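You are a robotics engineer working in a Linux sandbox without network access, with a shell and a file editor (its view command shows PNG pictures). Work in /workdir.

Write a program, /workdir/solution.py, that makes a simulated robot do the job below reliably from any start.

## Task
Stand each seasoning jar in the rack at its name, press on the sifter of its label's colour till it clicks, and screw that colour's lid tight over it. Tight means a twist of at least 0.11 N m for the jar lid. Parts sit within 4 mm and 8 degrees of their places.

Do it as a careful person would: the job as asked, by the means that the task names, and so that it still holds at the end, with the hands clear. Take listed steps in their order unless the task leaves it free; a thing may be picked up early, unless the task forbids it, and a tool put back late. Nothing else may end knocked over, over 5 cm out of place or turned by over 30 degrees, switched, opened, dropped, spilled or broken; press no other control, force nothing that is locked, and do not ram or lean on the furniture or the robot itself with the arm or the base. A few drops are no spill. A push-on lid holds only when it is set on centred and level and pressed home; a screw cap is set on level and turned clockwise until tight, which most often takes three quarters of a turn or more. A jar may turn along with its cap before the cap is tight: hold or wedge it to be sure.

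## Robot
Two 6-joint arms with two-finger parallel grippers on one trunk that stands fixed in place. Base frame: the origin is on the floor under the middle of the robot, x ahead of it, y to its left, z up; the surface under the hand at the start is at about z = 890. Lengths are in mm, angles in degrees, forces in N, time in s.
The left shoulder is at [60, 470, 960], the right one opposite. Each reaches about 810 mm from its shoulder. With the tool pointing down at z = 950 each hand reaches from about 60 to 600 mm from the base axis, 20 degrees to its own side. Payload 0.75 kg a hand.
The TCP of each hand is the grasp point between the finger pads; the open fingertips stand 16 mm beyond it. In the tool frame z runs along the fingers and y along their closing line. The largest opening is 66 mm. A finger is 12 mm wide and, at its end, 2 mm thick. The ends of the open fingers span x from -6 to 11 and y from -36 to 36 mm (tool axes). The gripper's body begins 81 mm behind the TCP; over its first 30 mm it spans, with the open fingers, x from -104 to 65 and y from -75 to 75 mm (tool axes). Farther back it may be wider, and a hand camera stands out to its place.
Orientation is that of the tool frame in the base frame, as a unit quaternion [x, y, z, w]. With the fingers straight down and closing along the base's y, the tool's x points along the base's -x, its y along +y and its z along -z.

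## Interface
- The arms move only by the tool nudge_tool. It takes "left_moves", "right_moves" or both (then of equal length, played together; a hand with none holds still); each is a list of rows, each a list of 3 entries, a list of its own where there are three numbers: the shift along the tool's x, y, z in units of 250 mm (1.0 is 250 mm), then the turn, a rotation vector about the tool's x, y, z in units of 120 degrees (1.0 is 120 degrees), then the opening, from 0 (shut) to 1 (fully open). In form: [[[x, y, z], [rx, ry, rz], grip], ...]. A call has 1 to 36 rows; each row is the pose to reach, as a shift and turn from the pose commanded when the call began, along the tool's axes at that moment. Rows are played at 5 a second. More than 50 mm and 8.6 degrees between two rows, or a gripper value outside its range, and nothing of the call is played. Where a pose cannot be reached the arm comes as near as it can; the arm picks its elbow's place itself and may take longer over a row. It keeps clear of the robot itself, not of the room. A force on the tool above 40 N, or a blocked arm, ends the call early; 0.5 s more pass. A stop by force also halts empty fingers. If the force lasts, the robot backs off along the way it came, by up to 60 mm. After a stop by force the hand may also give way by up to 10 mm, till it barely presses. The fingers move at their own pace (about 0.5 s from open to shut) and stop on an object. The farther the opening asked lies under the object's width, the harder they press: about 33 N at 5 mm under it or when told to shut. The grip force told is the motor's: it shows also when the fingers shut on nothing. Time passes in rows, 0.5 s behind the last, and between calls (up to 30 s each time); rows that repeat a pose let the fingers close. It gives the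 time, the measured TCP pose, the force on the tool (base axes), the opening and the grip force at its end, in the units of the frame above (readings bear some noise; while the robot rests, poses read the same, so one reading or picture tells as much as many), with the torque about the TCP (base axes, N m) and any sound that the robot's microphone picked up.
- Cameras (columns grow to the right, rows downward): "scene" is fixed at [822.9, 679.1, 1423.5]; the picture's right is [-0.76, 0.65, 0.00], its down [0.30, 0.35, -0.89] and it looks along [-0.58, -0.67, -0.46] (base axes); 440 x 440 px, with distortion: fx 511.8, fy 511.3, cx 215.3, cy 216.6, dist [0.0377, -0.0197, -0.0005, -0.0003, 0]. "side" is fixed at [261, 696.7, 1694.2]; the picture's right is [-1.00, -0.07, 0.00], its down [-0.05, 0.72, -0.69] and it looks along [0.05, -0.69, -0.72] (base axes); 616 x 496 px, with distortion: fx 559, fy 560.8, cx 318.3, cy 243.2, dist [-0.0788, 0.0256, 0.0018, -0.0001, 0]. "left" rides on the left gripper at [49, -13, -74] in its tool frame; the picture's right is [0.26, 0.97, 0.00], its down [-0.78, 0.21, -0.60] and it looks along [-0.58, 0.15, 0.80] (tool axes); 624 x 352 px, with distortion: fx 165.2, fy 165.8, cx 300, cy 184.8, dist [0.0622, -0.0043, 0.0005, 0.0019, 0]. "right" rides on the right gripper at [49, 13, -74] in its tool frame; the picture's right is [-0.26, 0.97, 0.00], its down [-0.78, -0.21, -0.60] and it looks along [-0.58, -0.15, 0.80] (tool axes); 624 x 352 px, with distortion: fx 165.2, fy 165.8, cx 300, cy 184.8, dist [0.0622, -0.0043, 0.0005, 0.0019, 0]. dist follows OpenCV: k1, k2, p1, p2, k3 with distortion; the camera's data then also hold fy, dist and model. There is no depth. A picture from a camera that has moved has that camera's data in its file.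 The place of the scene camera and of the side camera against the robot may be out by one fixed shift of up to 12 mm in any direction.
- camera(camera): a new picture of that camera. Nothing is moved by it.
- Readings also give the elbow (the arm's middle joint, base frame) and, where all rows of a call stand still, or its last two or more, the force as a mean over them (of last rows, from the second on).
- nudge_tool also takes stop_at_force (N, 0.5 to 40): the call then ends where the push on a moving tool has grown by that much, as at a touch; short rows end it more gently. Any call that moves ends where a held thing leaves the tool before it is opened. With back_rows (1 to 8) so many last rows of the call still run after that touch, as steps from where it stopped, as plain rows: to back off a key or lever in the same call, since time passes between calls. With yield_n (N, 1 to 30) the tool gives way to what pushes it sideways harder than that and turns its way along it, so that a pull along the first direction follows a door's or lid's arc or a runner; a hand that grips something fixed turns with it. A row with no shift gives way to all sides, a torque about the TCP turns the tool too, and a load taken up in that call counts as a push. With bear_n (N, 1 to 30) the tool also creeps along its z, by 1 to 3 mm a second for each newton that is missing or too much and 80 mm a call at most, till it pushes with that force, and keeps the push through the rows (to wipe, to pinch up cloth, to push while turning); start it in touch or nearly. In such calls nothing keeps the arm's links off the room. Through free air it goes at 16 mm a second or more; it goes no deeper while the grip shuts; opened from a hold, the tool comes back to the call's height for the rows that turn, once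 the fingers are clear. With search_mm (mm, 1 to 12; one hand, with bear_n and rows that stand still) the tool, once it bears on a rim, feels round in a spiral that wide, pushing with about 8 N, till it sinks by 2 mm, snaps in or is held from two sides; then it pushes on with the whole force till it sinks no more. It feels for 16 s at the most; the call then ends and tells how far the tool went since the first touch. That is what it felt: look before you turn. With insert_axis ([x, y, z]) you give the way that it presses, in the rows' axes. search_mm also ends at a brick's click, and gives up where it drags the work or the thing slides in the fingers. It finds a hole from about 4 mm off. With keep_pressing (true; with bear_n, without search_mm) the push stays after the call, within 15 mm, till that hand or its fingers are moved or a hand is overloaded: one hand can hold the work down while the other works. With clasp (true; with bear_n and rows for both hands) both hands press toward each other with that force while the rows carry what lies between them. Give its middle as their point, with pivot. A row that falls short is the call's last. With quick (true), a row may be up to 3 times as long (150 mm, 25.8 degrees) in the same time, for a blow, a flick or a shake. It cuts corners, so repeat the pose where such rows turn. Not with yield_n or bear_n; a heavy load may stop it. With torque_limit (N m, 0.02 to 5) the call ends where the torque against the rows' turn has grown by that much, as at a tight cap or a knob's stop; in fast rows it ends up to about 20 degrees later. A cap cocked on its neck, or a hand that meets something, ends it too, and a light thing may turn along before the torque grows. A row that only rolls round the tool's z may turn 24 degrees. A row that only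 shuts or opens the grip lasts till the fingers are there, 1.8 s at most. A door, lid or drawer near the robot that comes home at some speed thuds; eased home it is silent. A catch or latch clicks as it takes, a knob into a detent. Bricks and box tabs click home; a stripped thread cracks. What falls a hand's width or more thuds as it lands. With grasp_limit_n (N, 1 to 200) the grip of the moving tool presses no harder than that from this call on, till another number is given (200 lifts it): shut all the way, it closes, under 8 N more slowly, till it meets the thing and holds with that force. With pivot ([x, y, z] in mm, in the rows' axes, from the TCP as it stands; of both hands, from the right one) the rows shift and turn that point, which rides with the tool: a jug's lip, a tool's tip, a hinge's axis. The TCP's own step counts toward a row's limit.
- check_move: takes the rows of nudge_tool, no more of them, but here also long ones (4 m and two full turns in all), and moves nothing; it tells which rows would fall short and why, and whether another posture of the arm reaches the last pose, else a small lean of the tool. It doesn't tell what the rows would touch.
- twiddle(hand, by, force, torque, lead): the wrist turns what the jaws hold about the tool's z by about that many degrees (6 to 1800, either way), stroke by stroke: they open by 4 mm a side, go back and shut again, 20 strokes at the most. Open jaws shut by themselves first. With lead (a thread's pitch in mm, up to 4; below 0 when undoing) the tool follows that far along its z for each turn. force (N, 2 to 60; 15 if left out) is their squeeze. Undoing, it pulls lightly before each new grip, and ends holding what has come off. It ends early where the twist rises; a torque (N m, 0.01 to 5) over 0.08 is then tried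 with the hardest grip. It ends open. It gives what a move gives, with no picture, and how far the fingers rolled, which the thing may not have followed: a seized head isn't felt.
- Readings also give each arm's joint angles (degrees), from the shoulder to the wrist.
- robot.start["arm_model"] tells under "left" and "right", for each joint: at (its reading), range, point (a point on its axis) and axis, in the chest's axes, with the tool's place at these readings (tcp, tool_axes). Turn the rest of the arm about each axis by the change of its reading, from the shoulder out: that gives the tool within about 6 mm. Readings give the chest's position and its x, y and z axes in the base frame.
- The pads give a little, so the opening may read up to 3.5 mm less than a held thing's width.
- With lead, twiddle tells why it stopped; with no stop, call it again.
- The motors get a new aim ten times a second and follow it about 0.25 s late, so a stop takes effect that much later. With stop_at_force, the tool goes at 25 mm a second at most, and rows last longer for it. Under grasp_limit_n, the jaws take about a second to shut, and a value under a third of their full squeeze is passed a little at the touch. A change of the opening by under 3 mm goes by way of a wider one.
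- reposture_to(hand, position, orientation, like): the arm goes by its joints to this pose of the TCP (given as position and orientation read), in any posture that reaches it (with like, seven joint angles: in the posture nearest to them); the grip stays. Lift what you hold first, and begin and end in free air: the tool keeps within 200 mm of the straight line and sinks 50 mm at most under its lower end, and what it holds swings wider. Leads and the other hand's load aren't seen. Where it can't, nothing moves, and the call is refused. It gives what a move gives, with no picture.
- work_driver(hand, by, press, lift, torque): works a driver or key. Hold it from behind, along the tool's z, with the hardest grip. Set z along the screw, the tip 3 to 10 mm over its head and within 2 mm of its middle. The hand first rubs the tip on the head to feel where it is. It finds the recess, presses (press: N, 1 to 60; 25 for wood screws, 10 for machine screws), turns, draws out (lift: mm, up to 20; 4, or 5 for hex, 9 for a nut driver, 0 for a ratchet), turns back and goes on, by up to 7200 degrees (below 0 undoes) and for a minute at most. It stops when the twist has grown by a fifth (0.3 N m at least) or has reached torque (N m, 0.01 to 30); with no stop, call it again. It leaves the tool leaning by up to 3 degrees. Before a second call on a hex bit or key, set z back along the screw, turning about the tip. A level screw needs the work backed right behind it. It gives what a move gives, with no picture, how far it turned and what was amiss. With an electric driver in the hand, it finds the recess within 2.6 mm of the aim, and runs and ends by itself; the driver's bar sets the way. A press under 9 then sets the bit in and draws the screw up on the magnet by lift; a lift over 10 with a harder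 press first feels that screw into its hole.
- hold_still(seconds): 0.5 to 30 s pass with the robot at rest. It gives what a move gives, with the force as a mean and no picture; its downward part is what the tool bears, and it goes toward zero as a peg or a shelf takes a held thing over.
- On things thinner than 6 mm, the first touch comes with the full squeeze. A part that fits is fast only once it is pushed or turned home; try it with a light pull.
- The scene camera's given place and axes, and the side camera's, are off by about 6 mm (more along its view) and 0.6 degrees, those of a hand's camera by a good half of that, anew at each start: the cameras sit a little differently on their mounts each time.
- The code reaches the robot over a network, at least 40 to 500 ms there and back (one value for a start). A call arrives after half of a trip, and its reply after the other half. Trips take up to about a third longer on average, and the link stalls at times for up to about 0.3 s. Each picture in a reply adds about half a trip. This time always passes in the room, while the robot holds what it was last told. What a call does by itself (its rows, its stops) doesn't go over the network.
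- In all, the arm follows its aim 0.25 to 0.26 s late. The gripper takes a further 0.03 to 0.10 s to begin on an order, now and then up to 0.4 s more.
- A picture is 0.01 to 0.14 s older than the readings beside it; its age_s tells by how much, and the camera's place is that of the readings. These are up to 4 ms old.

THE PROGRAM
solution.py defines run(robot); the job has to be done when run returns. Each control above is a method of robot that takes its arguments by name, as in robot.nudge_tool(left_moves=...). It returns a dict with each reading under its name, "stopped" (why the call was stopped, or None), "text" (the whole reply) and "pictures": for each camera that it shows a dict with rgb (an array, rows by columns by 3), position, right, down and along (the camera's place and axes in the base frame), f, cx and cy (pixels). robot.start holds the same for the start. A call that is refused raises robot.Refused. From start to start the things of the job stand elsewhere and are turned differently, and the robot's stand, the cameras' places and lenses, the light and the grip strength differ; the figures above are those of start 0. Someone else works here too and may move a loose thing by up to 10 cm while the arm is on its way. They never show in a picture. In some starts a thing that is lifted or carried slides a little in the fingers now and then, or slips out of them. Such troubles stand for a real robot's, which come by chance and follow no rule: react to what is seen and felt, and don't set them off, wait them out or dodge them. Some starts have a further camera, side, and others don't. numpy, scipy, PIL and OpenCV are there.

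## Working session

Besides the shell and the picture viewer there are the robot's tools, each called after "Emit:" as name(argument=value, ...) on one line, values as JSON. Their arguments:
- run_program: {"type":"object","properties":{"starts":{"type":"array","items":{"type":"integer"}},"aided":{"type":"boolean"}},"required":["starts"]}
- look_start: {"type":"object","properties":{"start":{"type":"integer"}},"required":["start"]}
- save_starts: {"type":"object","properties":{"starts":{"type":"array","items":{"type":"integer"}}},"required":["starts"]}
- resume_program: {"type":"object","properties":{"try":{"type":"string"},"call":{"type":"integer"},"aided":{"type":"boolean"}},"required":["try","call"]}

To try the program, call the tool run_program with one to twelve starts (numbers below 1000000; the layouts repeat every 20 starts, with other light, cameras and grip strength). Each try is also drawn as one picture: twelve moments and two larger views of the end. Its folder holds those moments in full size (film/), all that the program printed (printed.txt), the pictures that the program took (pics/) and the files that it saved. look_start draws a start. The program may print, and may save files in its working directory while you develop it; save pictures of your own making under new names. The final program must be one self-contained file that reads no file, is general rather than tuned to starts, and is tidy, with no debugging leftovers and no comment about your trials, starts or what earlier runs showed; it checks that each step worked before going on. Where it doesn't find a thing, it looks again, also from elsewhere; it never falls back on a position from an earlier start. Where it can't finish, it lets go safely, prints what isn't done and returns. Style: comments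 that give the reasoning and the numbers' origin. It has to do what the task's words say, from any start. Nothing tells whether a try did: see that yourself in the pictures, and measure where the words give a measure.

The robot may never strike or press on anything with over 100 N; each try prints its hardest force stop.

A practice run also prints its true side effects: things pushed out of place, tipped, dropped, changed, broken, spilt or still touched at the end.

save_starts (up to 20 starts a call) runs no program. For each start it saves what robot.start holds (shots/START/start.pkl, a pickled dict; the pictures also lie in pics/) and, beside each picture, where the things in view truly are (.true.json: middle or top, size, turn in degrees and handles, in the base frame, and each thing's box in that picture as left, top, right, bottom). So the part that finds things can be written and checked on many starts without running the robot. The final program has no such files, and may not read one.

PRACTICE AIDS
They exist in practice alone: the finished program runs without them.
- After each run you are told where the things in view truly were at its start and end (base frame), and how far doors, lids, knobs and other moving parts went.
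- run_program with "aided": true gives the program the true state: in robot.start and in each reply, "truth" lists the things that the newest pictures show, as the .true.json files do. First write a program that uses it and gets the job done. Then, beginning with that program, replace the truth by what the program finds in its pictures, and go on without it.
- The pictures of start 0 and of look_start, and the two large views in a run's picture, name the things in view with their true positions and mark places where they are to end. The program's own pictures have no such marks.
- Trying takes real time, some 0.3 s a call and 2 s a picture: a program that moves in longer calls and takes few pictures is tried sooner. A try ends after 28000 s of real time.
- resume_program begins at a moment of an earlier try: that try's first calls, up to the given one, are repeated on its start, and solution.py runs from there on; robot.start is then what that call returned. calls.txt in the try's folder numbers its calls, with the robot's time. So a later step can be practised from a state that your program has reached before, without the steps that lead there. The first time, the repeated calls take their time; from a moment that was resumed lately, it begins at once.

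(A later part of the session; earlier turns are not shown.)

```bash
cd /workdir; cat src/g_plan.py src/h_job.py
```

```text
# ---------------------------------------------------------------------------------- planning

PINCH = (4, 0, 10)  # where the pads take a part, in the tool frame: near their tips
LEANS, HEADINGS = np.arange(0, 56, 5) * DEG, np.arange(72) * 5 * DEG
# The hand's poses round a point that it pinches, by lean and heading.
GRIPS = np.array([[tool_pose((0, 0, 0), heading, lean) @ inv(pose(at=PINCH)) for heading in HEADINGS]
                  for lean in LEANS])


def cramped(space):
    """The cost of passing things closely; the hand's place is good to some 3 mm."""
    return np.where(space > 3, ((12 - space).clip(0) / 4) ** 2, np.inf)


class Planner(Bench):
    """Chooses arm and grip.  Neither arm spans the counter, unless its hand leans far out."""

    def postures(self, arm, part, at, lift):
        """By lean and heading, with the part at a pose: the arm's stretch when it has lifted
        the part, the hand's turn against the arm, and the room that the open hand has."""
        poses = raised(at, part.pinch) @ GRIPS
        wrist = poses[..., :3, 3] - HAND * poses[..., :3, 2] + (0, 0, lift) - arm.base.local[:3, 3]
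        stretch = np.linalg.norm(wrist, axis=-1)
        turn = wrap(yaw_of(at) + HEADINGS - arm.bearing(at[:3, 3]))
        possible = (stretch < REACH) & (np.abs(turn) < 80 * DEG)
        hand = arm.fingers.points(part.opening)
        points = hand @ poses[possible][:, :3, :3].transpose(0, 2, 1) + poses[possible][:, None, :3, 3]
        others = [thing for thing in self.things(part) if thing.parent is None
                  or np.linalg.norm((thing.world() - at)[:2, 3]) > 10]  # not what it goes onto
        space = np.zeros(possible.shape)
        space[possible] = np.minimum(room(points, others),
                                     points[:, hand[:, 2] < -40, 2].min(1) - COUNTER)
        return stretch, turn, space

    def strain(self, arm, part, at):
        """A nearly straight arm is hard to steer, and a folded one comes near its own base."""
        stretch, turn, space = self.postures(arm, part, at, 25)
        return ((np.maximum(stretch - 565, 280 - stretch).clip(0) / 15) ** 2
                + (turn / (45 * DEG)) ** 2 + cramped(space))

    def leg(self, arm, part, start, goal):
        """The best way for an arm to carry a part: its cost, the grip, and the part's turn."""
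        # A lean of 25 degrees keeps the hand off the tall things behind, and the view open.
        cost = (self.strain(arm, part, start)[:, :, None] + self.strain(arm, part, goal)[:, None]
                + ((LEANS / DEG - 25)[:, None, None] / 10) ** 2)
        turns = HEADINGS - HEADINGS[:, None]
        if isinstance(part, Jar):  # it is square
            cost[:, np.abs(wrap(turns, np.pi / 2)) > DEG] = np.inf
        lean, i, j = np.unravel_index(cost.argmin(), cost.shape)
        return cost.min(), raised(GRIPS[lean, i], part.pinch), pose((0, 0, turns[i, j]))

    def free_spots(self, part, arms):
        """Poses to put a part down in, with their costs, the best for these arms first.

        They lie among the places where parts have stood, and not behind the rack's middle,
        since the kitchen's other things stand there.
        """
        ground = np.array(self.ground)
        grid = np.array(list(itertools.product(*(np.arange(a - 10, b, 8) for a, b in
                                                 zip(ground.min(0), ground.max(0))))))
        edges = ConvexHull(ground).equations
        grid = grid[((grid @ edges[:, :2].T + edges[:, 2]).max(1) < 10)
                    & (grid[:, 0] < self.rack.world()[0, 3] - 20)]
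        yaws = yaw_of(self.rack.world()) + np.array([0, 30, 60] if isinstance(part, Jar) else [0]) * DEG
        spots = np.array([standing(at, yaw) for at in grid for yaw in yaws])
        feet = np.array([carry(spot, part.foot) for spot in spots])
        tight = cramped(room(feet, self.things(part)) - 4)
        far = np.max([np.linalg.norm(spots[:, :3, 3] - SHOULDER[arm.side], axis=1) for arm in arms], 0)
        order = np.argsort(tight + ((far - 560).clip(0) / 60) ** 2)
        return [(tight[k], spots[k]) for k in order if tight[k] < np.inf]

    def plan(self, part, goal):
        """Arm, grip, turn, and a spot on the counter if the part has to change hands there."""
        start, ways = part.world(), []
        for arm in self.arms:
            cost, grip, turn = self.leg(arm, part, start, goal)
            ways.append((cost, arm, grip, turn, None))
        if min(way[0] for way in ways) > 6:
            first, second = (min(self.arms, key=lambda arm: arm.stretch(T)) for T in (start, goal))
            for tight, spot in self.free_spots(part, (first, second))[:36:3]:
                cost, grip, turn = self.leg(first, part, start, spot)
                cost += 4 + tight + self.leg(second, part, spot, goal)[0]
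                ways.append((cost, first, grip, turn, spot))
        cost, *way = min(ways, key=lambda way: way[0])
        if cost == np.inf:
            raise Trouble(f"no hand can take the {part} to its place")
        return way

    def plan_strokes(self, lid):
        """Arm, grip at the start of a stroke, and the stroke's angle, for the fewest strokes."""
        ways, sink = [], lid.local[2, 3] - LID_HOME
        for arm in self.arms:
            at = pose((0, 0, arm.bearing(lid.world()[:3, 3])), lid.world()[:3, 3])
            stretch, _, space = self.postures(arm, lid, raised(at, -sink), sink)
            for lean, fine in enumerate((stretch < REACH - 8) & (space > 5)):
                # Up to 13 steps, 65 degrees, to either side of the arm's own direction.
                ahead, behind = (np.argmin(np.append(fine[side * np.arange(14)], False)) - 1
                                 for side in (1, -1))
                if ahead + behind >= 6:
                    ways.append((144 / (ahead + behind) + LEANS[lean] / (12 * DEG), arm,
                                 inv(lid.world()) @ raised(at, lid.pinch) @ GRIPS[lean, ahead],
                                 HEADINGS[ahead + behind]))
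        if not ways:
            raise Trouble(f"no hand can turn the {lid}")
        return min(ways, key=lambda way: way[0])[1:]
# --------------------------------------------------------------------------------------- job

HOVER = 45.0  # above a grip, the whole part shows ahead of the fingers
# Heights over the jar's underside, measured in pictures: the underside of a sifter that has
# clicked, and that of a lid where it meets the thread and where it is tight.
SIFTER_HOME, THREAD_START, LID_HOME = 70.4, 65.5, 58.5
PITCH = 3.4


def swung(T, axis, angle):
    """T turned about the upright line through a point."""
    return pose((0, 0, angle), axis) @ pose(at=-axis) @ T


class Job(Planner):
    def part(self, kind, colour):
        return self.locate(lambda: self.parts.get((kind, colour)))

    def check(self, arm, part, doubt):
        """Look whether a part is where it is thought to be, give or take a doubt."""
        for widen in (1, 3):
            self.scene.loosen(part, doubt * widen)
            self.look(arm)
            if part.seen > CHANCE:
                return
        part.belief = 0
        raise Trouble(f"the {part} is not where it was thought to be")

    def approach(self, arm, part, grip):
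        """Bring the open fingers round a part.  Someone may move it while they are on the way."""
        planned = part.world()
        self.travel(arm, raised(planned @ grip, HOVER), part.opening)
        for height, tolerance in ((HOVER, 4), (0, 1.5)):
            self.check(arm, part, spreads((1.5, 1.5, 0), (0, 0, 2 * isinstance(part, Jar))))
            moved = inv(planned) @ part.world()
            if np.linalg.norm(moved[:3, 3]) > 12 or abs(yaw_of(moved)) > 15 * DEG:
                raise Trouble(f"the {part} has been moved")
            arm.settle(arm.tool, arm.within_reach(raised(part.world() @ grip, height)),
                       spreads(tolerance, tolerance))
            if height:
                arm.go(part.world() @ grip, pace=15)

    def pick(self, arm, part, grip):
        self.approach(arm, part, grip)
        arm.grip(0, grasp_limit_n=200)
        if not arm.holds(part):
            part.belief = 0
            raise Trouble(f"the fingers missed the {part}")
        self.scene.put(part, arm.tool, inv(arm.tool.world()) @ part.world(), np.zeros(6))
        arm.load = part
        arm.go(raised(arm.tool.world(), 20), pace=15)
        self.check(arm, part, spreads(2, 3))

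    def release(self, arm, parent, local, doubt):
        """Open the fingers and leave upward; the part now rests at this pose."""
        part, arm.load = arm.load, None
        self.scene.put(part, parent, local, doubt)
        arm.play(arm.aims_along([arm.tool.world()] * 2), free=False)  # else the hand springs off
        arm.grip(part.opening)
        arm.go(raised(arm.tool.world(), 35), pace=15)

    def lower(self, arm, height):
        """Let the load down until its underside is at this height, and a little beyond."""
        for _ in range(3):
            left = arm.load.world()[2, 3] - height
            if left > 0.8:
                arm.go(raised(arm.tool.world(), -left - 1), pace=8, free=False)
        self.check(arm, arm.load, spreads(1, 1.5))
        return arm.load.world()[2, 3] - height < 3

    def set_down(self, arm, spot):
        part = arm.load
        self.travel(arm, raised(spot, 15) @ inv(part.local))
        self.check(arm, part, spreads(2, 3))
        arm.settle(part, raised(spot, 12), spreads(4, 2.5))
        self.lower(arm, COUNTER)
        now, turn = part.world(), 2 * isinstance(part, Jar)
        self.release(arm, None, standing(now[:3, 3], yaw_of(now)), spreads((3, 3, 0), (0, 0, turn)))
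        self.look(arm)

    def fetch(self, part, goal):
        """Take a part in the hand that reaches goal(); gives that arm and the turned goal."""
        for _ in range(3):
            arm, grip, turn, spot = self.plan(self.locate(lambda: part), goal())
            self.pick(arm, part, grip)
            if spot is None:
                return arm, lambda: goal() @ turn
            self.set_down(arm, spot @ turn)
        raise Trouble(f"the {part} did not get within reach")

    def line_up(self, arm, goal, rise, onto):
        """Hold the load so that a dip by rise brings it to goal(), which lies on a thing."""
        part = arm.load
        self.travel(arm, raised(goal(), rise + 14) @ inv(part.local))
        self.check(arm, part, spreads(2, 3))
        if max(thing.seen for thing in (onto, self.rack)) < CHANCE:
            self.rack.belief = 0
            raise Trouble(f"the {onto} is not where it was thought to be")
        arm.go(arm.shoulder_arc(goal(), rise) @ inv(part.local), pace=10)
        # A jar has 1.4 mm and 3 degrees of play in its pocket, and the caps no more on the jar.
        tolerance = spreads((0.5, 0.5, 2), (1.2, 1.2, 0.8 if isinstance(part, Jar) else 5))
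        for _ in range(4):
            arm.settle(part, arm.shoulder_arc(goal(), rise), tolerance)
            self.check(arm, part, spreads(0.3, 0.5))
            miss = inv(arm.shoulder_arc(goal(), rise)) @ part.world()
            if np.abs(np.append(miss[:3, 3], turn_of(miss)) / tolerance).max() < 1.6:
                break
        arm.heard = ""
        return part.world()[2, 3] - goal()[2, 3]

    def rack_jar(self, colour):
        jar, seat = self.part(Jar, colour), self.rack.seat(colour)
        self.locate(lambda: self.rack)
        arm, mouth = self.fetch(jar, lambda: raised(self.rack.world() @ seat, Rack.height - Rack.floor))
        for _ in range(4):
            arm.dip(self.line_up(arm, mouth, 6, self.rack) + 8, free=False)
            self.check(arm, jar, spreads(1, 1.5))
            if jar.world()[2, 3] < mouth()[2, 3] - 3 and self.lower(arm, COUNTER + Rack.floor):
                self.release(arm, self.rack, seat, spreads((0.8, 0.8, 0.2), (0.3, 0.3, 2)))
                return self.confirm(arm, jar)
        raise Trouble(f"the {jar} does not go into its pocket")

    def confirm(self, arm, part):
        """See that a part has stayed where it was let go."""
        self.look(arm)
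        if part.shown > 0.2 and part.seen < 0.25:
            self.lose(part)
            raise Trouble(f"the {part} did not stay in its place")

    def lose(self, part):
        now = part.world()
        self.scene.put(part, None, standing(now[:3, 3], yaw_of(now)), spreads((3, 3, 0), 0))
        part.belief = 0

    def press_sifter(self, colour):
        sifter, jar = self.part(Sifter, colour), self.parts[Jar, colour]
        self.locate(lambda: self.rack)
        arm, mouth = self.fetch(sifter, lambda: raised(jar.world(), Jar.height))
        for _ in range(4):
            arm.dip(self.line_up(arm, mouth, 5, jar) + 4, free=False)
            resting = arm.aim
            for force in (4, 8, 12, 16):  # much more would slide the fingers down the sifter
                if "snap" not in arm.heard:
                    arm.play([resting + arm.pressing(arm.tool.world(), force)] * 3, free=False)
            arm.play(list(np.linspace(arm.aim, resting, 3)), free=False)
            if "snap" in arm.heard:
                self.release(arm, jar, pose(at=(0, 0, SIFTER_HOME)), spreads(0.3, (0.5, 0.5, 0)))
                return self.confirm(arm, sifter)
        raise Trouble(f"the {sifter} does not click")

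    def screw_lid(self, colour):
        lid, jar = self.parts.get((Lid, colour)), self.parts[Jar, colour]
        self.locate(lambda: self.rack)
        if not lid or lid.parent is not jar:
            lid = self.part(Lid, colour)
            self.set_lid(lid, jar)
        self.tighten(lid, jar)

    def set_lid(self, lid, jar):
        arm, thread = self.fetch(lid, lambda: raised(jar.world(), THREAD_START))
        rise = SIFTER_HOME + Sifter.height + 4 - THREAD_START
        for _ in range(4):
            arm.dip(self.line_up(arm, thread, rise, jar) + 3, free=False)
            self.check(arm, lid, spreads(1, 1.5))
            if lid.world()[2, 3] < thread()[2, 3] + 3:
                self.release(arm, jar, pose(at=(0, 0, THREAD_START)), spreads((0.5, 0.5, 1.5), (1, 1, 0)))
                return self.confirm(arm, lid)
        raise Trouble(f"the {lid} does not go over its jar")

    def tighten(self, lid, jar):
        """Turn the lid in strokes.  The square pocket keeps the jar from turning along."""
        arm, grip, stroke = self.plan_strokes(lid)
        self.approach(arm, lid, grip)
        stops = 0
        for _ in range(int(1200 * DEG / stroke) + 2):
            arm.grip(0, free=False, grasp_limit_n=GRIP_N)
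            if not arm.holds(lid):
                raise Trouble(f"the fingers missed the {lid}")
            start, axis = arm.tool.world(), lid.world()[:3, 3]
            angles = np.linspace(0, stroke, int(stroke / (5 * DEG)) + 1)
            arm.play(arm.aims_along([raised(swung(start, axis, -a), -PITCH * a / (2 * np.pi))
                                     for a in angles[1:]], 2), free=False, torque_limit=TWIST)
            turned = yaw_of(start @ inv(arm.tool.world()))
            stops = stops + 1 if arm.reply["stopped"] else 0
            self.note_stroke(arm, lid, turned)
            arm.play(arm.aims_along([arm.tool.world()] * 2), free=False)
            arm.grip(lid.opening)
            lid.local[2, 3] = max(LID_HOME, lid.local[2, 3] - PITCH * turned / (2 * np.pi))
            if stops > 1 and turned < 30 * DEG and lid.local[2, 3] < LID_HOME + 1.5:
                return arm.go(raised(arm.tool.world(), 35), pace=15)
            home = lid.world() @ grip
            arm.play(arm.aims_along([swung(home, axis, -a) for a in
                                     np.linspace(turned, 0, int(abs(turned) / (7 * DEG)) + 2)] + [home]))
            self.check(arm, lid, spreads((0.2, 0.2, 0.5), 0))
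            arm.settle(arm.tool, lid.world() @ grip, spreads(2, 2))
        raise Trouble(f"the {lid} does not come tight")

    def note_stroke(self, arm, lid, turned):
        pass

    def put_aside(self, arm):
        """Set the load on a free spot, turned as suits the arm."""
        part, now = arm.load, arm.tool.world()
        for _, spot in self.free_spots(part, [arm]):
            for quarter in range(4):
                turned = spot @ pose((0, 0, quarter * np.pi / 2))
                T = turned @ inv(part.local)
                swing = yaw_of(T @ inv(now)) + arm.bearing(now[:3, 3]) - arm.bearing(T[:3, 3])
                if (abs(wrap(swing)) < 46 * DEG and arm.stretch(raised(T, 25)) < REACH - 20
                        and room(carry(T, arm.fingers.points(part.opening)), self.things(part)) > 8):
                    return self.set_down(arm, turned)
        raise Trouble(f"there is no room to put the {part} down")

    def free_hands(self):
        """After a trouble: put down what is still held, open, and rise clear."""
        for arm in self.arms:
            part = arm.load
            if part and arm.holds(part):
                self.put_aside(arm)
            elif part:
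                arm.load = None
                self.lose(part)
            if arm.opening == 0:
                arm.grip(OPEN)
            if arm.tool.world()[2, 3] < CRUISE - 5:
                arm.go(raised(arm.tool.world(), CRUISE - arm.tool.world()[2, 3]), pace=15)

    def attempt(self, step, *arguments):
        """Try a step a few times, each time from free hands; tells whether it was done."""
        for _ in range(5):
            try:
                self.free_hands()
                step(*arguments)
                return True
            except (Trouble, self.arms[0].robot.Refused) as trouble:
                print(f"{step.__name__} {' '.join(arguments)}: {trouble}")
        return False


GRIP_N, TWIST = 24, 0.2


def run(robot):
    job = Job(robot)
    if not job.attempt(job.survey):
        print("Not done: nothing was moved, since the rack was not found.")
        return
    seats = {colour: job.rack.world() @ job.rack.seat(colour) for colour in HUES}
    jars = [part.world() for part in job.parts.values() if isinstance(part, Jar)]
    # The pocket farthest from the jars is filled first, so that no jar need pass over another.
    # The lids farthest from both arms come first, as the hand needs the most room there.
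    far_first = sorted(HUES, key=lambda c: -sum(np.linalg.norm((seats[c] - T)[:3, 3]) for T in jars))
    inner_first = sorted(HUES, key=lambda c: -min(arm.stretch(seats[c]) for arm in job.arms))
    failed = set()
    for step, colours, lack in ((job.rack_jar, far_first, "is not in the rack"),
                                (job.press_sifter, far_first, "has no sifter"),
                                (job.screw_lid, inner_first, "has no tight lid")):
        for colour in colours:
            if colour not in failed and not job.attempt(step, colour):
                failed.add(colour)
                print(f"Not done: the {colour} jar {lack}; any later step on it is left out.")
    for arm in job.arms:
        job.attempt(lambda: job.park(arm))
```

```bash
cd /workdir; cat dev/rec.py dev/trace.py dev/rr.py dev/ov2.py dev/ed.py dev/mont.py; ls runs; nproc
```

```text
import pickle as _pk, time as _tm
np.set_printoptions(precision=2,suppress=True,linewidth=200)
RESUME=None
def _unpack(c):
    c=dict(c); c['pictures']={k:dict(p,rgb=cv2.imdecode(p['png'],1)) for k,p in c.get('pictures',{}).items()}; return c
class Rec:
    def __init__(s,r):
        s.r=r; s.wall={}; s.log=[]; s.old=[]; s.last_truth=None
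        if RESUME:
            D=_pk.load(open('/workdir/runs/%s/log.pkl'%RESUME[0],'rb')); s.start=D['start']; s.old=D['log'][:RESUME[1]]
        else: s.start=r.start
        s.Refused=r.Refused; s.note(s.start)
    def note(s,r): s.last_truth=r.get('truth',s.last_truth)
    def __getattr__(s,name):
        def call(**kw):
            if len(s.log)<len(s.old):
                e=s.old[len(s.log)]; assert e[0]==name,(len(s.log),e[0],name); s.log.append(e); r=_unpack(e[2]); s.note(r)
                if len(s.log)==len(s.old): print('---- live')
                return r
            t0=_tm.time(); r=getattr(s.r,name)(**kw); s.note(r); s.wall[name]=s.wall.get(name,0)+np.array([1,_tm.time()-t0,len(kw.get('left_moves',kw.get('right_moves',[])))])
            c=dict(r); c['pictures']={k:dict({a:b for a,b in p.items() if a!='rgb'},png=cv2.imencode('.png',p['rgb'])[1]) for k,p in r.get('pictures',{}).items()}
            s.log.append((name,kw,c)); return r
        return call
    def save(s,**kw): print('wall',s.wall); _pk.dump(dict(start=s.start,log=s.log,**kw),open('log.pkl','wb'))
NAMES={'chil':'red','sesa':'yellow','seaw':'green','sea ':'blue'}
def world(truth):
    T=[]; n={'jar lid':0,'jar sifter':0}
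    for t in truth:
        if t['name']=='seasoning rack': T.append(Rack(list(HUES),standing(t['centre'],t['yaw']*DEG)))
        elif t['name'] in n:
            T.append((Lid if 'lid' in t['name'] else Sifter)(list(HUES)[n[t['name']]],standing(t['centre']))); n[t['name']]+=1
        elif t['name'].endswith(' jar'): T.append(Jar(NAMES[t['name'][:4]],standing(t['centre'],t['yaw']*DEG)))
    return T
def brief(T): return '(%.1f %.1f %.1f y%.1f t%.1f)'%(*T[:3,3],yaw_of(T)/DEG,tilt_of(T)/DEG)
_run=run; _TR=[]; _R=[None]
def _t(*a): _TR.append('%d '%len(_R[0].log)+' '.join(str(x) for x in a))
def _tru(t):
    if not _R[0].last_truth: return ''
    n={'Jar':{'red':'chilli','yellow':'sesame','green':'seaweed','blue':'sea salt','seasoning':''}[t.colour]+' jar','Lid':'jar lid','Sifter':'jar sifter','Rack':'seasoning rack'}[type(t).__name__]
    c=carry(t.world(),np.array([0,0,t.height/2])); L=[u for u in _R[0].last_truth if u['name']==n]
    if not L: return '-'
    u=min(L,key=lambda u:np.linalg.norm(c-u['centre'])); return 'e-t %s z%s y%s t%s'%((c-u['centre']).round(1),u['centre'][2],u['yaw'],u.get('tilt'))
def _nm(x): return x.side if isinstance(x,Arm) else str(x) if isinstance(x,(Thing,str)) else ''
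def _wrap(cls,name,before=None,after=None):
    f=getattr(cls,name)
    def g(s,*a,**k):
        if before: before(s,*a,**k)
        try: r=f(s,*a,**k)
        except Trouble as e:
            if name in('rack_jar','press_sifter','screw_lid','free_hands'): _t('!!TROUBLE',name,e); print(len(_R[0].log),end=' ')
            raise
        if after: after(s,r,*a,**k)
        return r
    g.__name__=name; setattr(cls,name,g)
for _n in ('rack_jar','press_sifter','screw_lid'):
    _wrap(Job,_n,lambda s,*a,_n=_n:_t('=====',_n,*a,'time',max(x.reply['time'] for x in s.arms)))
for _n in ('pick','set_down','release','line_up','put_aside','tighten','look_at','lose'):
    _wrap(Job,_n,lambda s,*a,_n=_n:_t('--',_n,*[_nm(x) for x in a]))
_wrap(Job,'free_hands')
_wrap(Job,'plan',None,lambda s,r,*a:_t('plan',r[0].side,'lean',round(180-tilt_of(r[1])/DEG),'turn',round(yaw_of(r[2])/DEG),'spot',None if r[3] is None else brief(r[3])))
_wrap(Job,'plan_strokes',None,lambda s,r,*a:_t('strokes',r[0].side,'lean',round(180-tilt_of(r[1])/DEG),'stroke',round(r[2]/DEG)))
_wrap(Bench,'look',None,lambda s,r,a:_t('look',a.side[0],' '.join('%s%s%d/%d'%(t.colour[0],type(t).__name__[0],t.seen*10,t.shown*10) for t in s.things() if t.shown>.15),*(['|',brief(a.load.world()),_tru(a.load)] if a.load else [])))
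_wrap(Job,'check',None,lambda s,r,a,p,d:a.load or _t('   at',brief(p.world()),_tru(p),'pinch',carry(inv(p.world())@a.tool.world(),np.array(PINCH,float)).round(1)))
_wrap(Job,'confirm',None,lambda s,r,a,p:_t('   placed',p.local[:3,3].round(1),brief(p.world()),_tru(p)))
_wrap(Arm,'settle',None,lambda s,r,*a:_t('settle %.1f'%r,'stretch %d'%s.stretch(s.tool.world())))
_wrap(Arm,'dip',None,lambda s,r,*a,**k:_t('dip %.1f'%a[0],brief(s.load.world()),_tru(s.load),'F',s.reply[s.side+'_ft_force']))
_wrap(Arm,'grip',None,lambda s,r,*a,**k:a[0]==0 and _t('shut',s.fingers.gap,s.reply[s.side+'_grasp_force']))
_wrap(Arm,'take',None,lambda s,r,p:(p.get('heard') or p.get('stopped')) and _t('*',p.get('heard'),p.get('stopped'),'gap',s.fingers.gap))
if hasattr(Job,'note_stroke'): Job.note_stroke=lambda s,a,lid,turned:_t('stroke %.0f'%(turned/DEG),'M',a.reply[a.side+'_moment'],'F',a.reply[a.side+'_ft_force'],'wind',(a.wind_up()/DEG).round(1),'z %.1f'%lid.local[2,3],_tru(lid),'rack',_tru(s.rack))
def run(robot):
    r=_R[0]=robot if hasattr(robot,'old') and type(robot).__name__=='Replay' else Rec(robot); t0=_tm.process_time()
    try: _run(r)
    finally:
        print('cpu %d'%(_tm.process_time()-t0))
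        if type(r).__name__!='Replay': open('trace.txt','w').write('\n'.join(_TR)+'\n'); r.save()
# offline replay of a logged run through the present code
import sys; argv=sys.argv[1:]
exec(open('/workdir/dev/replay.py').read()); _core_world=world
exec(open('/workdir/dev/rec.py').read()); exec(open('/workdir/dev/trace.py').read())
if __name__=='__main__':
    r=Replay(argv[0])
    try: run(r)
    except End: pass
    open('/tmp/trace.txt','w').write('\n'.join(_TR)+'\n')
# replay a run and draw overlays at the given call numbers: ov2.py run n1,n2,...
__name__='x'
exec(open('/workdir/dev/rr.py').read())
want=[int(a) for a in argv[1].split(',')]; ims=[]
_pic=Arm.picture
def pic(s): s.view=_pic(s); return s.view
Arm.picture=pic
_look=Bench.look
def look(s,a):
    _look(s,a); n=len(r.log)
    if n in want:
        raw=np.clip(a.view.rgb*200,0,255).astype(np.uint8)
        im=draw(a.view,raw,[t for t in s.things() if t.shown]+[a.fingers],s.things()+[a.fingers],2)
        cv2.putText(im,str(n),(5,40),0,1.2,(0,255,255),3); ims.append(im)
        d=inv(a.mount)@a.camera.local
        print(n,'fingers seen %.2f'%a.fingers.seen,'mount',(a.camera.local[:3,3]-a.mount[:3,3]).round(1),(turn_of(d)/DEG).round(2),'joint err',(a.joints.error/DEG).round(1))
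    if n>=max(want): raise End()
Bench.look=look
r=Replay(argv[0])
try: run(r)
except End: pass
if len(argv)>2:
    x0,y0,x1,y1=[2*int(a) for a in argv[2].split(',')]; ims=[i[y0:y1,x0:x1] for i in ims]
nc=2 if ims[0].shape[1]>520 else 3
while len(ims)%nc: ims.append(ims[0]*0)
M=np.vstack([np.hstack(ims[i:i+nc]) for i in range(0,len(ims),nc)])
if M.shape[1]>1700: M=cv2.resize(M,None,fx=1700/M.shape[1],fy=1700/M.shape[1],interpolation=cv2.INTER_AREA)
cv2.imwrite('/tmp/m.png',M)
def sub(path,a,b):
    path='/workdir/src/'+path if '/' not in path else path
    s=open(path).read(); assert s.count(a)==1,(path,a[:60],s.count(a)); open(path,'w').write(s.replace(a,b))
def between(path,a,b,new):
    path='/workdir/src/'+path if '/' not in path else path
    s=open(path).read(); assert s.count(a)==1,(path,a,s.count(a)); i=s.index(a); j=s.index(b,i+1) if b else len(s); open(path,'w').write(s[:i]+new+s[j:])
import sys,pickle,cv2,numpy as np
def load(run):
    D=pickle.load(open('/workdir/runs/%s/log.pkl'%run,'rb')); return D
if __name__=='__main__':
    D=load(sys.argv[1]); idx=[int(a) for a in sys.argv[2].split(',')]
    ims=[]
    for i in idx:
        e=D['log'][i]
        for k,p in e[2]['pictures'].items():
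            im=cv2.imdecode(p['png'],1)[...,::-1].copy(); cv2.putText(im,str(i),(5,20),0,.6,(0,255,255),2); ims.append(cv2.resize(im,(624,352)))
    while len(ims)%2: ims.append(ims[0]*0)
    cv2.imwrite('/tmp/m.png',np.vstack([np.hstack(ims[i:i+2]) for i in range(0,len(ims),2)]))
002_start6
003_start0
004_start0
005_start5
005_start6
006_start1
006_start2
007_start0
008_start0
009_start0
010_start0
011_start0
012_start100
012_start101
012_start102
012_start103
012_start104
012_start105
013_start120
013_start121
013_start122
013_start123
013_start125
013_start126
2
```

```bash
cd /workdir; cat runs/013_start126/printed.txt | cut -c1-220; awk '$1>=150 && $1<=310' runs/013_start126/trace.txt | cut -c1-210
```

```text
259 rack_jar yellow: the yellow jar does not go into its pocket
494 press_sifter yellow: the yellow sifter is not where it was thought to be
534 press_sifter yellow: the fingers missed the yellow sifter
641 press_sifter yellow: the yellow sifter does not click
655 press_sifter yellow: the yellow sifter is not where it was thought to be
679 press_sifter yellow: the yellow sifter is not where it was thought to be
Not done: the yellow jar has no sifter; any later step on it is left out.
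802 press_sifter green: the green sifter does not click
939 press_sifter green: the green sifter does not click
cpu 79
wall {'nudge_tool': array([ 981.  , 2440.68, 4823.  ]), 'camera': array([312.  , 407.56,   0.  ])}
150 look l rJ8/8 yL9/9 rL10/10 bL10/10
150    placed [-107.     9.3   10. ] (430.8 -92.9 900.0 y88.5 t0.1) e-t [-1.2  5.1 -0. ] z939.0 y-92.0 t0
150 ===== rack_jar yellow time 197.0
150 -- look_at  
152 look l yS9/10 bJ5/10 yJ6/10
152 plan left lean 30 turn -90 spot None
152 -- pick left yellow jar 
154 look l yS8/6 bJ4/10 yJ8/10 gJ6/10
154    at (296.3 362.6 890.0 y22.6 t0.0) e-t [-5.7  2.6  0. ] z929.0 y113.0 t0 pinch [ -1.1   2.6 115.9]
154 settle 0.5 stretch 283
156 look l yJ9/10 gJ7/5
156    at (296.5 362.2 890.0 y22.7 t0.0) e-t [-5.5  2.2  0. ] z929.0 y113.0 t0 pinch [-0.5  1.3 69.3]
158 settle 0.8 stretch 248
159 shut 36.0 25.0
161 look l yS10/4 bJ6/5 yJ9/10 | (294.0 362.9 906.9 y22.0 t0.8) e-t [-5.5  1.8 -0.1] z946.0 y112.0 t0
161 -- line_up left   seasoning rack
163 look l sR10/1 gS9/6 rJ4/3 gL9/10 yJ9/10 | (437.0 -19.5 931.7 y-1.2 t1.2) e-t [-0.5  3.8 -1.3] z972.0 y89.0 t0
165 settle 0.7 stretch 556
166 look l sR10/2 gS9/7 rJ3/2 gL9/10 yJ8/10 | (433.0 -21.1 923.8 y-1.7 t0.3) e-t [-1.   4.1 -1.2] z964.0 y88.0 t1
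172 settle 1.3 stretch 555
173 look l sR10/1 gS9/7 rJ5/2 gL8/10 yJ8/10 | (432.8 -21.1 921.0 y-1.3 t0.5) e-t [-1.   4.2 -1. ] z961.0 y89.0 t1
179 settle 0.7 stretch 554
180 look l sR9/2 gS9/7 rJ5/2 gL9/10 yJ8/10 | (433.0 -20.4 923.5 y-1.5 t0.7) e-t [-0.2  4.  -1.5] z964.0 y88.0 t2
183 settle 0.6 stretch 553
184 look l gS9/7 rJ3/2 gL9/10 yJ8/10 | (432.6 -20.4 922.3 y-1.9 t0.7) e-t [-0.6  4.1 -0.7] z962.0 y88.0 t2
185 dip 12.3 (433.3 -21.8 916.5 y-2.1 t0.4) e-t [ 0.2  2.4 -0.5] z956.0 y88.0 t1 F [-3.5, 3.9, 0.2]
186 look l sR10/1 gS9/9 rJ8/2 gL8/10 yJ8/10 rL9/1 | (432.2 -20.0 915.7 y-2.2 t0.1) e-t [-0.8  4.  -1.3] z956.0 y88.0 t1
186 -- line_up left   seasoning rack
188 look l sR10/2 gS9/7 rJ5/2 gL9/10 yJ9/10 yL10/1 | (431.8 -19.9 938.5 y-1.9 t1.0) e-t [-0.5  3.7 -1.5] z979.0 y88.0 t2
190 settle 0.6 stretch 560
191 look l sR10/1 gS9/8 rJ3/2 gL9/10 yJ8/10 | (432.8 -20.5 922.8 y-1.4 t0.3) e-t [-0.3  3.6 -1.2] z963.0 y89.0 t2
193 settle 0.9 stretch 560
194 look l sR10/1 gS9/8 rJ4/2 gL9/10 yJ8/10 rL10/2 | (432.8 -20.7 922.6 y-1.4 t0.4) e-t [-0.4  3.5 -1.4] z963.0 y89.0 t2
200 settle 1.7 stretch 561
201 look l sR10/1 gS9/8 rJ2/2 gL9/10 yJ8/10 | (432.3 -20.2 923.5 y-1.5 t0.3) e-t [-0.9  3.9 -1.5] z964.0 y88.0 t1
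207 settle 0.5 stretch 562
208 look l sR10/2 gS9/8 rJ5/2 gL9/10 yJ9/10 rL10/2 | (433.6 -20.7 923.0 y-1.5 t0.4) e-t [-0.7  3.3 -1. ] z963.0 y88.0 t1
209 dip 13.0 (433.0 -21.8 916.7 y-1.6 t0.4) e-t [ 0.2  1.  -1.3] z957.0 y88.0 t1 F [-7.9, 9.1, 1.2]
210 look l sR9/1 gS8/10 rJ1/2 gL8/10 yJ8/10 | (431.9 -18.4 916.0 y-1.4 t1.9) e-t [-0.8  3.3 -2.1] z957.0 y88.0 t1
210 -- line_up left   seasoning rack
212 look l sR10/2 gS10/7 rJ2/2 gL9/10 yJ9/10 | (432.9 -19.9 934.0 y-1.6 t0.5) e-t [-0.8  2.9 -2. ] z975.0 y88.0 t1
213 settle 0.6 stretch 558
214 look l sR9/1 gS9/8 rJ4/2 gL9/10 yJ8/10 | (433.2 -20.7 922.2 y-1.7 t0.4) e-t [-0.   3.4 -1.8] z963.0 y88.0 t1
220 settle 1.0 stretch 559
221 look l sR10/2 gS9/8 rJ4/2 gL9/10 yJ9/10 | (433.5 -20.1 924.5 y-1.4 t0.4) e-t [ 0.3  2.9 -1.5] z965.0 y88.0 t1
224 settle 0.3 stretch 560
225 look l gS9/8 rJ4/2 gL9/10 yJ9/10 | (433.0 -20.5 922.9 y-1.4 t0.1) e-t [-0.1  3.5 -2.1] z964.0 y88.0 t1
231 settle 6.0 stretch 560
232 look l sR10/2 gS8/7 rJ3/3 gL9/10 yJ9/10 | (436.0 -21.0 925.6 y-1.4 t0.8) e-t [-0.5  3.1 -1.4] z966.0 y88.0 t2
233 dip 15.6 (437.3 -23.3 916.0 y-1.2 t0.4) e-t [ 1.   1.7 -1. ] z956.0 y88.0 t1 F [1.6, -2.0, 3.0]
234 look l sR10/1 gS8/8 rJ4/2 gL8/10 yJ8/10 | (436.0 -21.3 915.4 y-1.3 t0.5) e-t [-0.2  3.4 -1.6] z956.0 y88.0 t1
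234 -- line_up left   seasoning rack
236 look l sR9/2 gS8/6 rJ2/2 gL9/10 yJ9/10 yL10/1 | (433.2 -22.2 938.4 y-1.9 t0.1) e-t [-0.7  3.8 -1.6] z979.0 y88.0 t1
243 settle 2.9 stretch 560
244 look l sR10/2 gS9/7 rJ3/2 gL9/10 yJ9/10 | (434.8 -21.5 924.3 y-1.2 t0.6) e-t [-0.6  3.7 -1.8] z965.0 y89.0 t2
247 settle 0.4 stretch 560
248 look l sR10/1 gS9/8 rJ4/2 gL9/10 yJ9/10 | (432.2 -20.7 923.9 y-1.4 t0.1) e-t [ 0.1  3.3 -2.1] z965.0 y88.0 t1
249 settle 0.6 stretch 560
250 look l sR9/2 gS9/8 rJ4/2 gL9/10 yJ8/10 | (433.1 -20.3 924.2 y-1.6 t0.4) e-t [-0.2  3.7 -1.8] z965.0 y88.0 t1
256 settle 1.6 stretch 559
257 look l sR10/2 gS8/8 rJ5/2 gL9/10 yJ8/10 | (433.3 -21.7 924.0 y-1.6 t0.7) e-t [-0.1  3.5 -2. ] z965.0 y88.0 t2
258 dip 14.0 (434.5 -23.0 919.7 y-1.4 t0.6) e-t [ 1.2  2.2 -1.3] z960.0 y88.0 t1 F [0.1, 0.3, 2.1]
259 look l sR9/1 gS9/8 rJ6/2 gL9/10 yJ8/10 rL10/2 | (433.4 -21.2 918.9 y-1.5 t0.3) e-t [ 0.2  3.8 -2.1] z960.0 y88.0 t1
259 !!TROUBLE rack_jar the yellow jar does not go into its pocket
259 -- put_aside left
259 -- set_down left 
261 look l sR7/5 yJ9/10 gJ8/10 | (416.0 244.3 908.3 y58.2 t0.4) e-t [-2.1  3.5 -1.7] z949.0 y148.0 t1
262 settle 0.3 stretch 386
264 look l sR6/4 yJ8/10 gJ7/10 | (419.5 243.7 888.8 y58.7 t0.5) e-t [-2.2  3.6 -1.2] z929.0 y148.0 t0
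264 -- release left   
268 look l sR8/5 yJ8/10 gJ8/10
268 ===== rack_jar yellow time 336.9
268 plan left lean 30 turn -90 spot None
268 -- pick left yellow jar 
270 look l sR9/5 yJ9/10 gJ8/10
270    at (419.3 243.4 890.0 y58.2 t0.0) e-t [-2.7  3.4  0. ] z929.0 y148.0 t0 pinch [ -1.2   0.5 115.7]
270 settle 0.3 stretch 405
272 look l sR7/4 yJ8/10 gJ7/10
272    at (419.2 243.5 890.0 y58.1 t0.0) e-t [-2.8  3.5  0. ] z929.0 y148.0 t0 pinch [ 2.4 -1.3 69.2]
274 settle 0.9 stretch 381
275 shut 36.4 25.0
277 look l sR8/4 yJ9/10 gJ7/10 | (416.9 245.6 905.2 y58.8 t1.2) e-t [-2.4  3.3 -0.8] z945.0 y149.0 t1
277 -- line_up left   seasoning rack
279 look l sR10/1 gS9/6 gL9/10 yJ8/10 yL9/1 | (429.4 -21.8 937.7 y-1.7 t0.5) e-t [-0.8  4.   0.7] z976.0 y88.0 t1
286 settle 2.0 stretch 558
287 look l sR10/1 gS9/7 rJ6/2 gL9/10 yJ7/10 rL10/2 | (433.6 -22.2 922.5 y-1.6 t0.7) e-t [-0.8  3.7  0.5] z961.0 y88.0 t1
293 settle 0.8 stretch 559
294 look l sR10/1 gS9/7 rJ5/2 gL9/10 yJ7/10 rL10/2 | (433.9 -21.1 923.0 y-1.8 t0.8) e-t [-0.6  3.6 -0.1] z962.0 y88.0 t1
300 settle 2.6 stretch 559
301 look l sR10/1 gS8/7 rJ2/2 gL9/10 yJ8/10 rL10/2 | (435.2 -21.4 923.8 y-1.5 t0.9) e-t [-1.4  4.4  0.8] z962.0 y88.0 t1
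307 settle 3.7 stretch 560
308 look l sR10/1 gS8/7 rJ4/2 gL9/10 yJ7/10 rL10/1 | (433.7 -19.5 923.4 y-1.5 t0.9) e-t [-0.6  4.1  0.4] z962.0 y88.0 t1
309 dip 13.4 (434.4 -22.6 909.6 y-1.4 t1.1) e-t [0.6 2.6 1.6] z947.0 y88.0 t1 F [-5.4, 4.8, -1.8]
310 look l sR10/1 gS8/9 rJ2/1 gL8/10 yJ7/10 | (433.6 -21.2 909.0 y-1.5 t1.0) e-t [-0.5  4.1  1. ] z947.0 y88.0 t1
```

```bash
cd /workdir; awk '$1>=310 && $1<=345' runs/013_start126/trace.txt | cut -c1-210; echo ...; awk '$1>=480 && $1<=560' runs/013_start126/trace.txt | cut -c1-200; python3 dev/ov2.py 013_start126 184,186,210,259,310,312
```

```text
310 look l sR10/1 gS8/9 rJ2/1 gL8/10 yJ7/10 | (433.6 -21.2 909.0 y-1.5 t1.0) e-t [-0.5  4.1  1. ] z947.0 y88.0 t1
314 look l sR8/2 gS8/8 gL8/10 yJ7/10 | (435.6 -23.2 900.5 y-1.5 t1.0) e-t [-0.5  4.2  0.5] z939.0 y88.0 t1
314 -- release left seasoning rack  
318 look l sR7/1 gS9/5 rJ3/5 gL8/10 yJ7/10
318    placed [-36.1   7.4  10. ] (435.7 -23.1 900.0 y88.6 t0.2) e-t [-0.2  3.9  0. ] z939.0 y88.0 t0
318 ===== rack_jar green time 395.8
318 plan left lean 25 turn -90 spot None
318 -- pick left green jar 
320 look l bS10/10 bJ8/2 gJ7/10
320    at (411.0 318.1 890.0 y7.9 t0.0) e-t [-4.   2.1  0. ] z929.0 y-83.0 t0 pinch [ -2.1   0.5 113.3]
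320 settle 0.6 stretch 378
322 look l bS10/5 bJ10/4 gJ9/10
322    at (411.0 317.9 890.0 y8.4 t0.0) e-t [-4.   1.9  0. ] z929.0 y-83.0 t0 pinch [-1.6  2.4 67.6]
323 settle 1.0 stretch 353
324 shut 36.0 25.4
326 look l bS10/7 bJ10/3 gJ9/10 | (408.5 318.5 904.6 y7.8 t1.3) e-t [-3.6  2.4 -1.4] z945.0 y-83.0 t1
326 -- line_up left   seasoning rack
328 look l sR10/3 gS8/5 rJ6/4 gL10/2 yJ7/7 gJ9/10 yL10/4 | (437.2 51.3 939.1 y-1.3 t0.3) e-t [-1.7  3.4  0.1] z978.0 y-92.0 t1
332 settle 0.4 stretch 523
333 look l sR9/3 gS9/6 rJ4/4 gL9/2 yJ8/7 gJ9/10 yL10/2 | (436.3 50.2 923.3 y-1.5 t0.2) e-t [-0.7  3.1 -0.7] z963.0 y-93.0 t1
339 settle 1.0 stretch 525
340 look l sR9/3 gS8/6 rJ6/4 gL10/2 yJ7/7 gJ9/10 yL10/2 | (435.7 49.6 925.8 y-1.6 t0.2) e-t [-1.1  3.5 -1.2] z966.0 y-93.0 t1
...
483 -- line_up left   yellow jar
485 look l sR5/2 gS9/10 gL9/10 yS9/7 bJ8/3 yJ0/6 gJ8/10 | (416.5 -1.0 993.9 y-1.6 t6.1) e-t [-0.9  3.4  0.4] z999.0 y-82.0 t9
487 * pop None gap 34.9
492 settle 7.1 stretch 605
493 look l sR4/1 gS6/5 rJ4/5 gL10/6 yS1/7 bJ6/2 yJ1/10 gJ6/5 yL9/2 rL10/4 | (434.9 -23.1 987.9 y2.8 t10.6) e-t [-0.7  3.7 -0.7] z994.0 y-83.0 t13
494 look l sR4/1 gS6/5 rJ5/5 gL10/6 yS3/8 bJ6/2 yJ1/10 gJ5/5 yL10/2 rL10/4 | (433.1 -22.6 986.1 y2.6 t8.6) e-t [-2.3  4.1 -2.5] z994.0 y-83.0 t13
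494 !!TROUBLE press_sifter the yellow sifter is not where it was thought to be
494 -- put_aside left
494 -- set_down left 
495 * snap None gap 32.9
496 look l yS0/7 bJ5/7 gJ0/5 | (328.3 184.1 889.3 y-1.4 t6.6) e-t [ -5.3   2.6 -13.3] z908.0 y-173.0 t115
497 look l yS4/7 bJ4/7 gJ0/5 | (343.5 180.5 893.3 y6.3 t35.3) e-t [ 11.7  -2.9 -10.2] z908.0 y-173.0 t115
502 settle 0.9 stretch 300
506 look l yS3/7 bJ0/5 gJ0/8 | (349.7 161.7 901.6 y0.6 t6.8) e-t [15.1 -6.  -2. ] z909.0 y167.0 t153
506 -- release left   
510 look l bS10/2 yS0/10 bJ8/6 gJ1/8
511 ===== press_sifter yellow time 671.4
511 -- look_at  
513 look l bS8/10 yS0/10 bJ5/10
513 -- look_at  
515 look l gS9/10 bS8/10 yS0/10 bJ6/10
515 -- look_at  
517 look l bS3/10 yS0/10 bJ4/10
519 look l sR8/1 gS10/6 bS8/5 rS10/4 yS0/2 bJ3/10 gJ1/10
521 look l sR9/1 rS10/3 yJ1/6 gJ0/8
523 look l gS10/10 bS10/1 rJ5/4 gL10/10 rS10/4 yJ0/9 gJ0/10
525 look l gS10/6 bS8/10 yS0/10 bJ1/10
527 look l bS10/4 yS0/4
527 plan left lean 30 turn -90 spot None
527 -- pick left yellow sifter 
529 look l bS8/7 rS4/2 yS4/10 bJ6/3 yJ0/7 gJ0/10
529    at (342.2 128.0 890.0 y0.0 t0.0) e-t [  7.2  -9.  -16.5] z912.0 y-142.0 t90 pinch [-1.9 -1.8 57.1]
529 settle 0.7 stretch 380
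531 look l bS3/3 rS10/2 yS3/10 bJ7/6 yJ0/7 gJ0/10
531    at (345.8 126.9 890.0 y0.0 t0.0) e-t [ 10.8 -10.1 -16.5] z912.0 y-142.0 t90 pinch [-2.4  4.8  8.2]
533 settle 1.0 stretch 359
534 shut 43.5 24.8
534 !!TROUBLE press_sifter the fingers missed the yellow sifter
536 ===== press_sifter yellow time 719.3
536 -- look_at  
538 look l bS8/10 rS7/4 yS1/10 bJ4/10
538 -- look_at  
540 look l gS10/10 bS8/10 yS1/10 bJ5/10 gJ3/3
540 -- look_at  
542 look l gS9/10 bS4/10 rS10/4 yS0/10 bJ3/10 gJ2/7
544 look l sR8/1 gS10/6 bS8/5 rS10/4 yS0/2 bJ3/10 gJ1/10
546 look l sR9/1 rS10/3 yJ1/6 gJ0/7
548 look l gS9/10 bS10/2 rJ6/3 gL10/10 rS10/4 yJ0/9 gJ0/10
550 look l gS10/6 bS8/10 gL10/10 yS1/10 bJ2/10
552 look l bS10/5 yS6/5
552 -- look_at  
554 look l bS8/10 rS8/4 yS4/10 bJ4/10
554 plan left lean 30 turn -90 spot None
554 -- pick left yellow sifter 
556 look l bS8/6 rS4/2 yS3/10 bJ7/5 yJ0/7 gJ0/10
556    at (343.3 128.2 890.0 y0.0 t0.0) e-t [  7.3  -9.8 -16.5] z912.0 y-144.0 t90 pinch [-0.6  3.5 53.9]
556 settle 0.7 stretch 377
558 look l bS4/3 rS10/2 yS3/10 bJ6/6 yJ0/7 gJ0/10
558    at (347.2 127.8 890.0 y0.0 t0.0) e-t [ 11.2 -10.2 -16.5] z912.0 y-144.0 t90 pinch [-4.5  1.5  8.5]
560 settle 0.7 stretch 362
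diverged at 119 camera nudge_tool
cpu 14Traceback (most recent call last):
  File "/workdir/dev/ov2.py", line 24, in <module>
    nc=2 if ims[0].shape[1]>520 else 3
            ~~~^^^
IndexError: list index out of range
```

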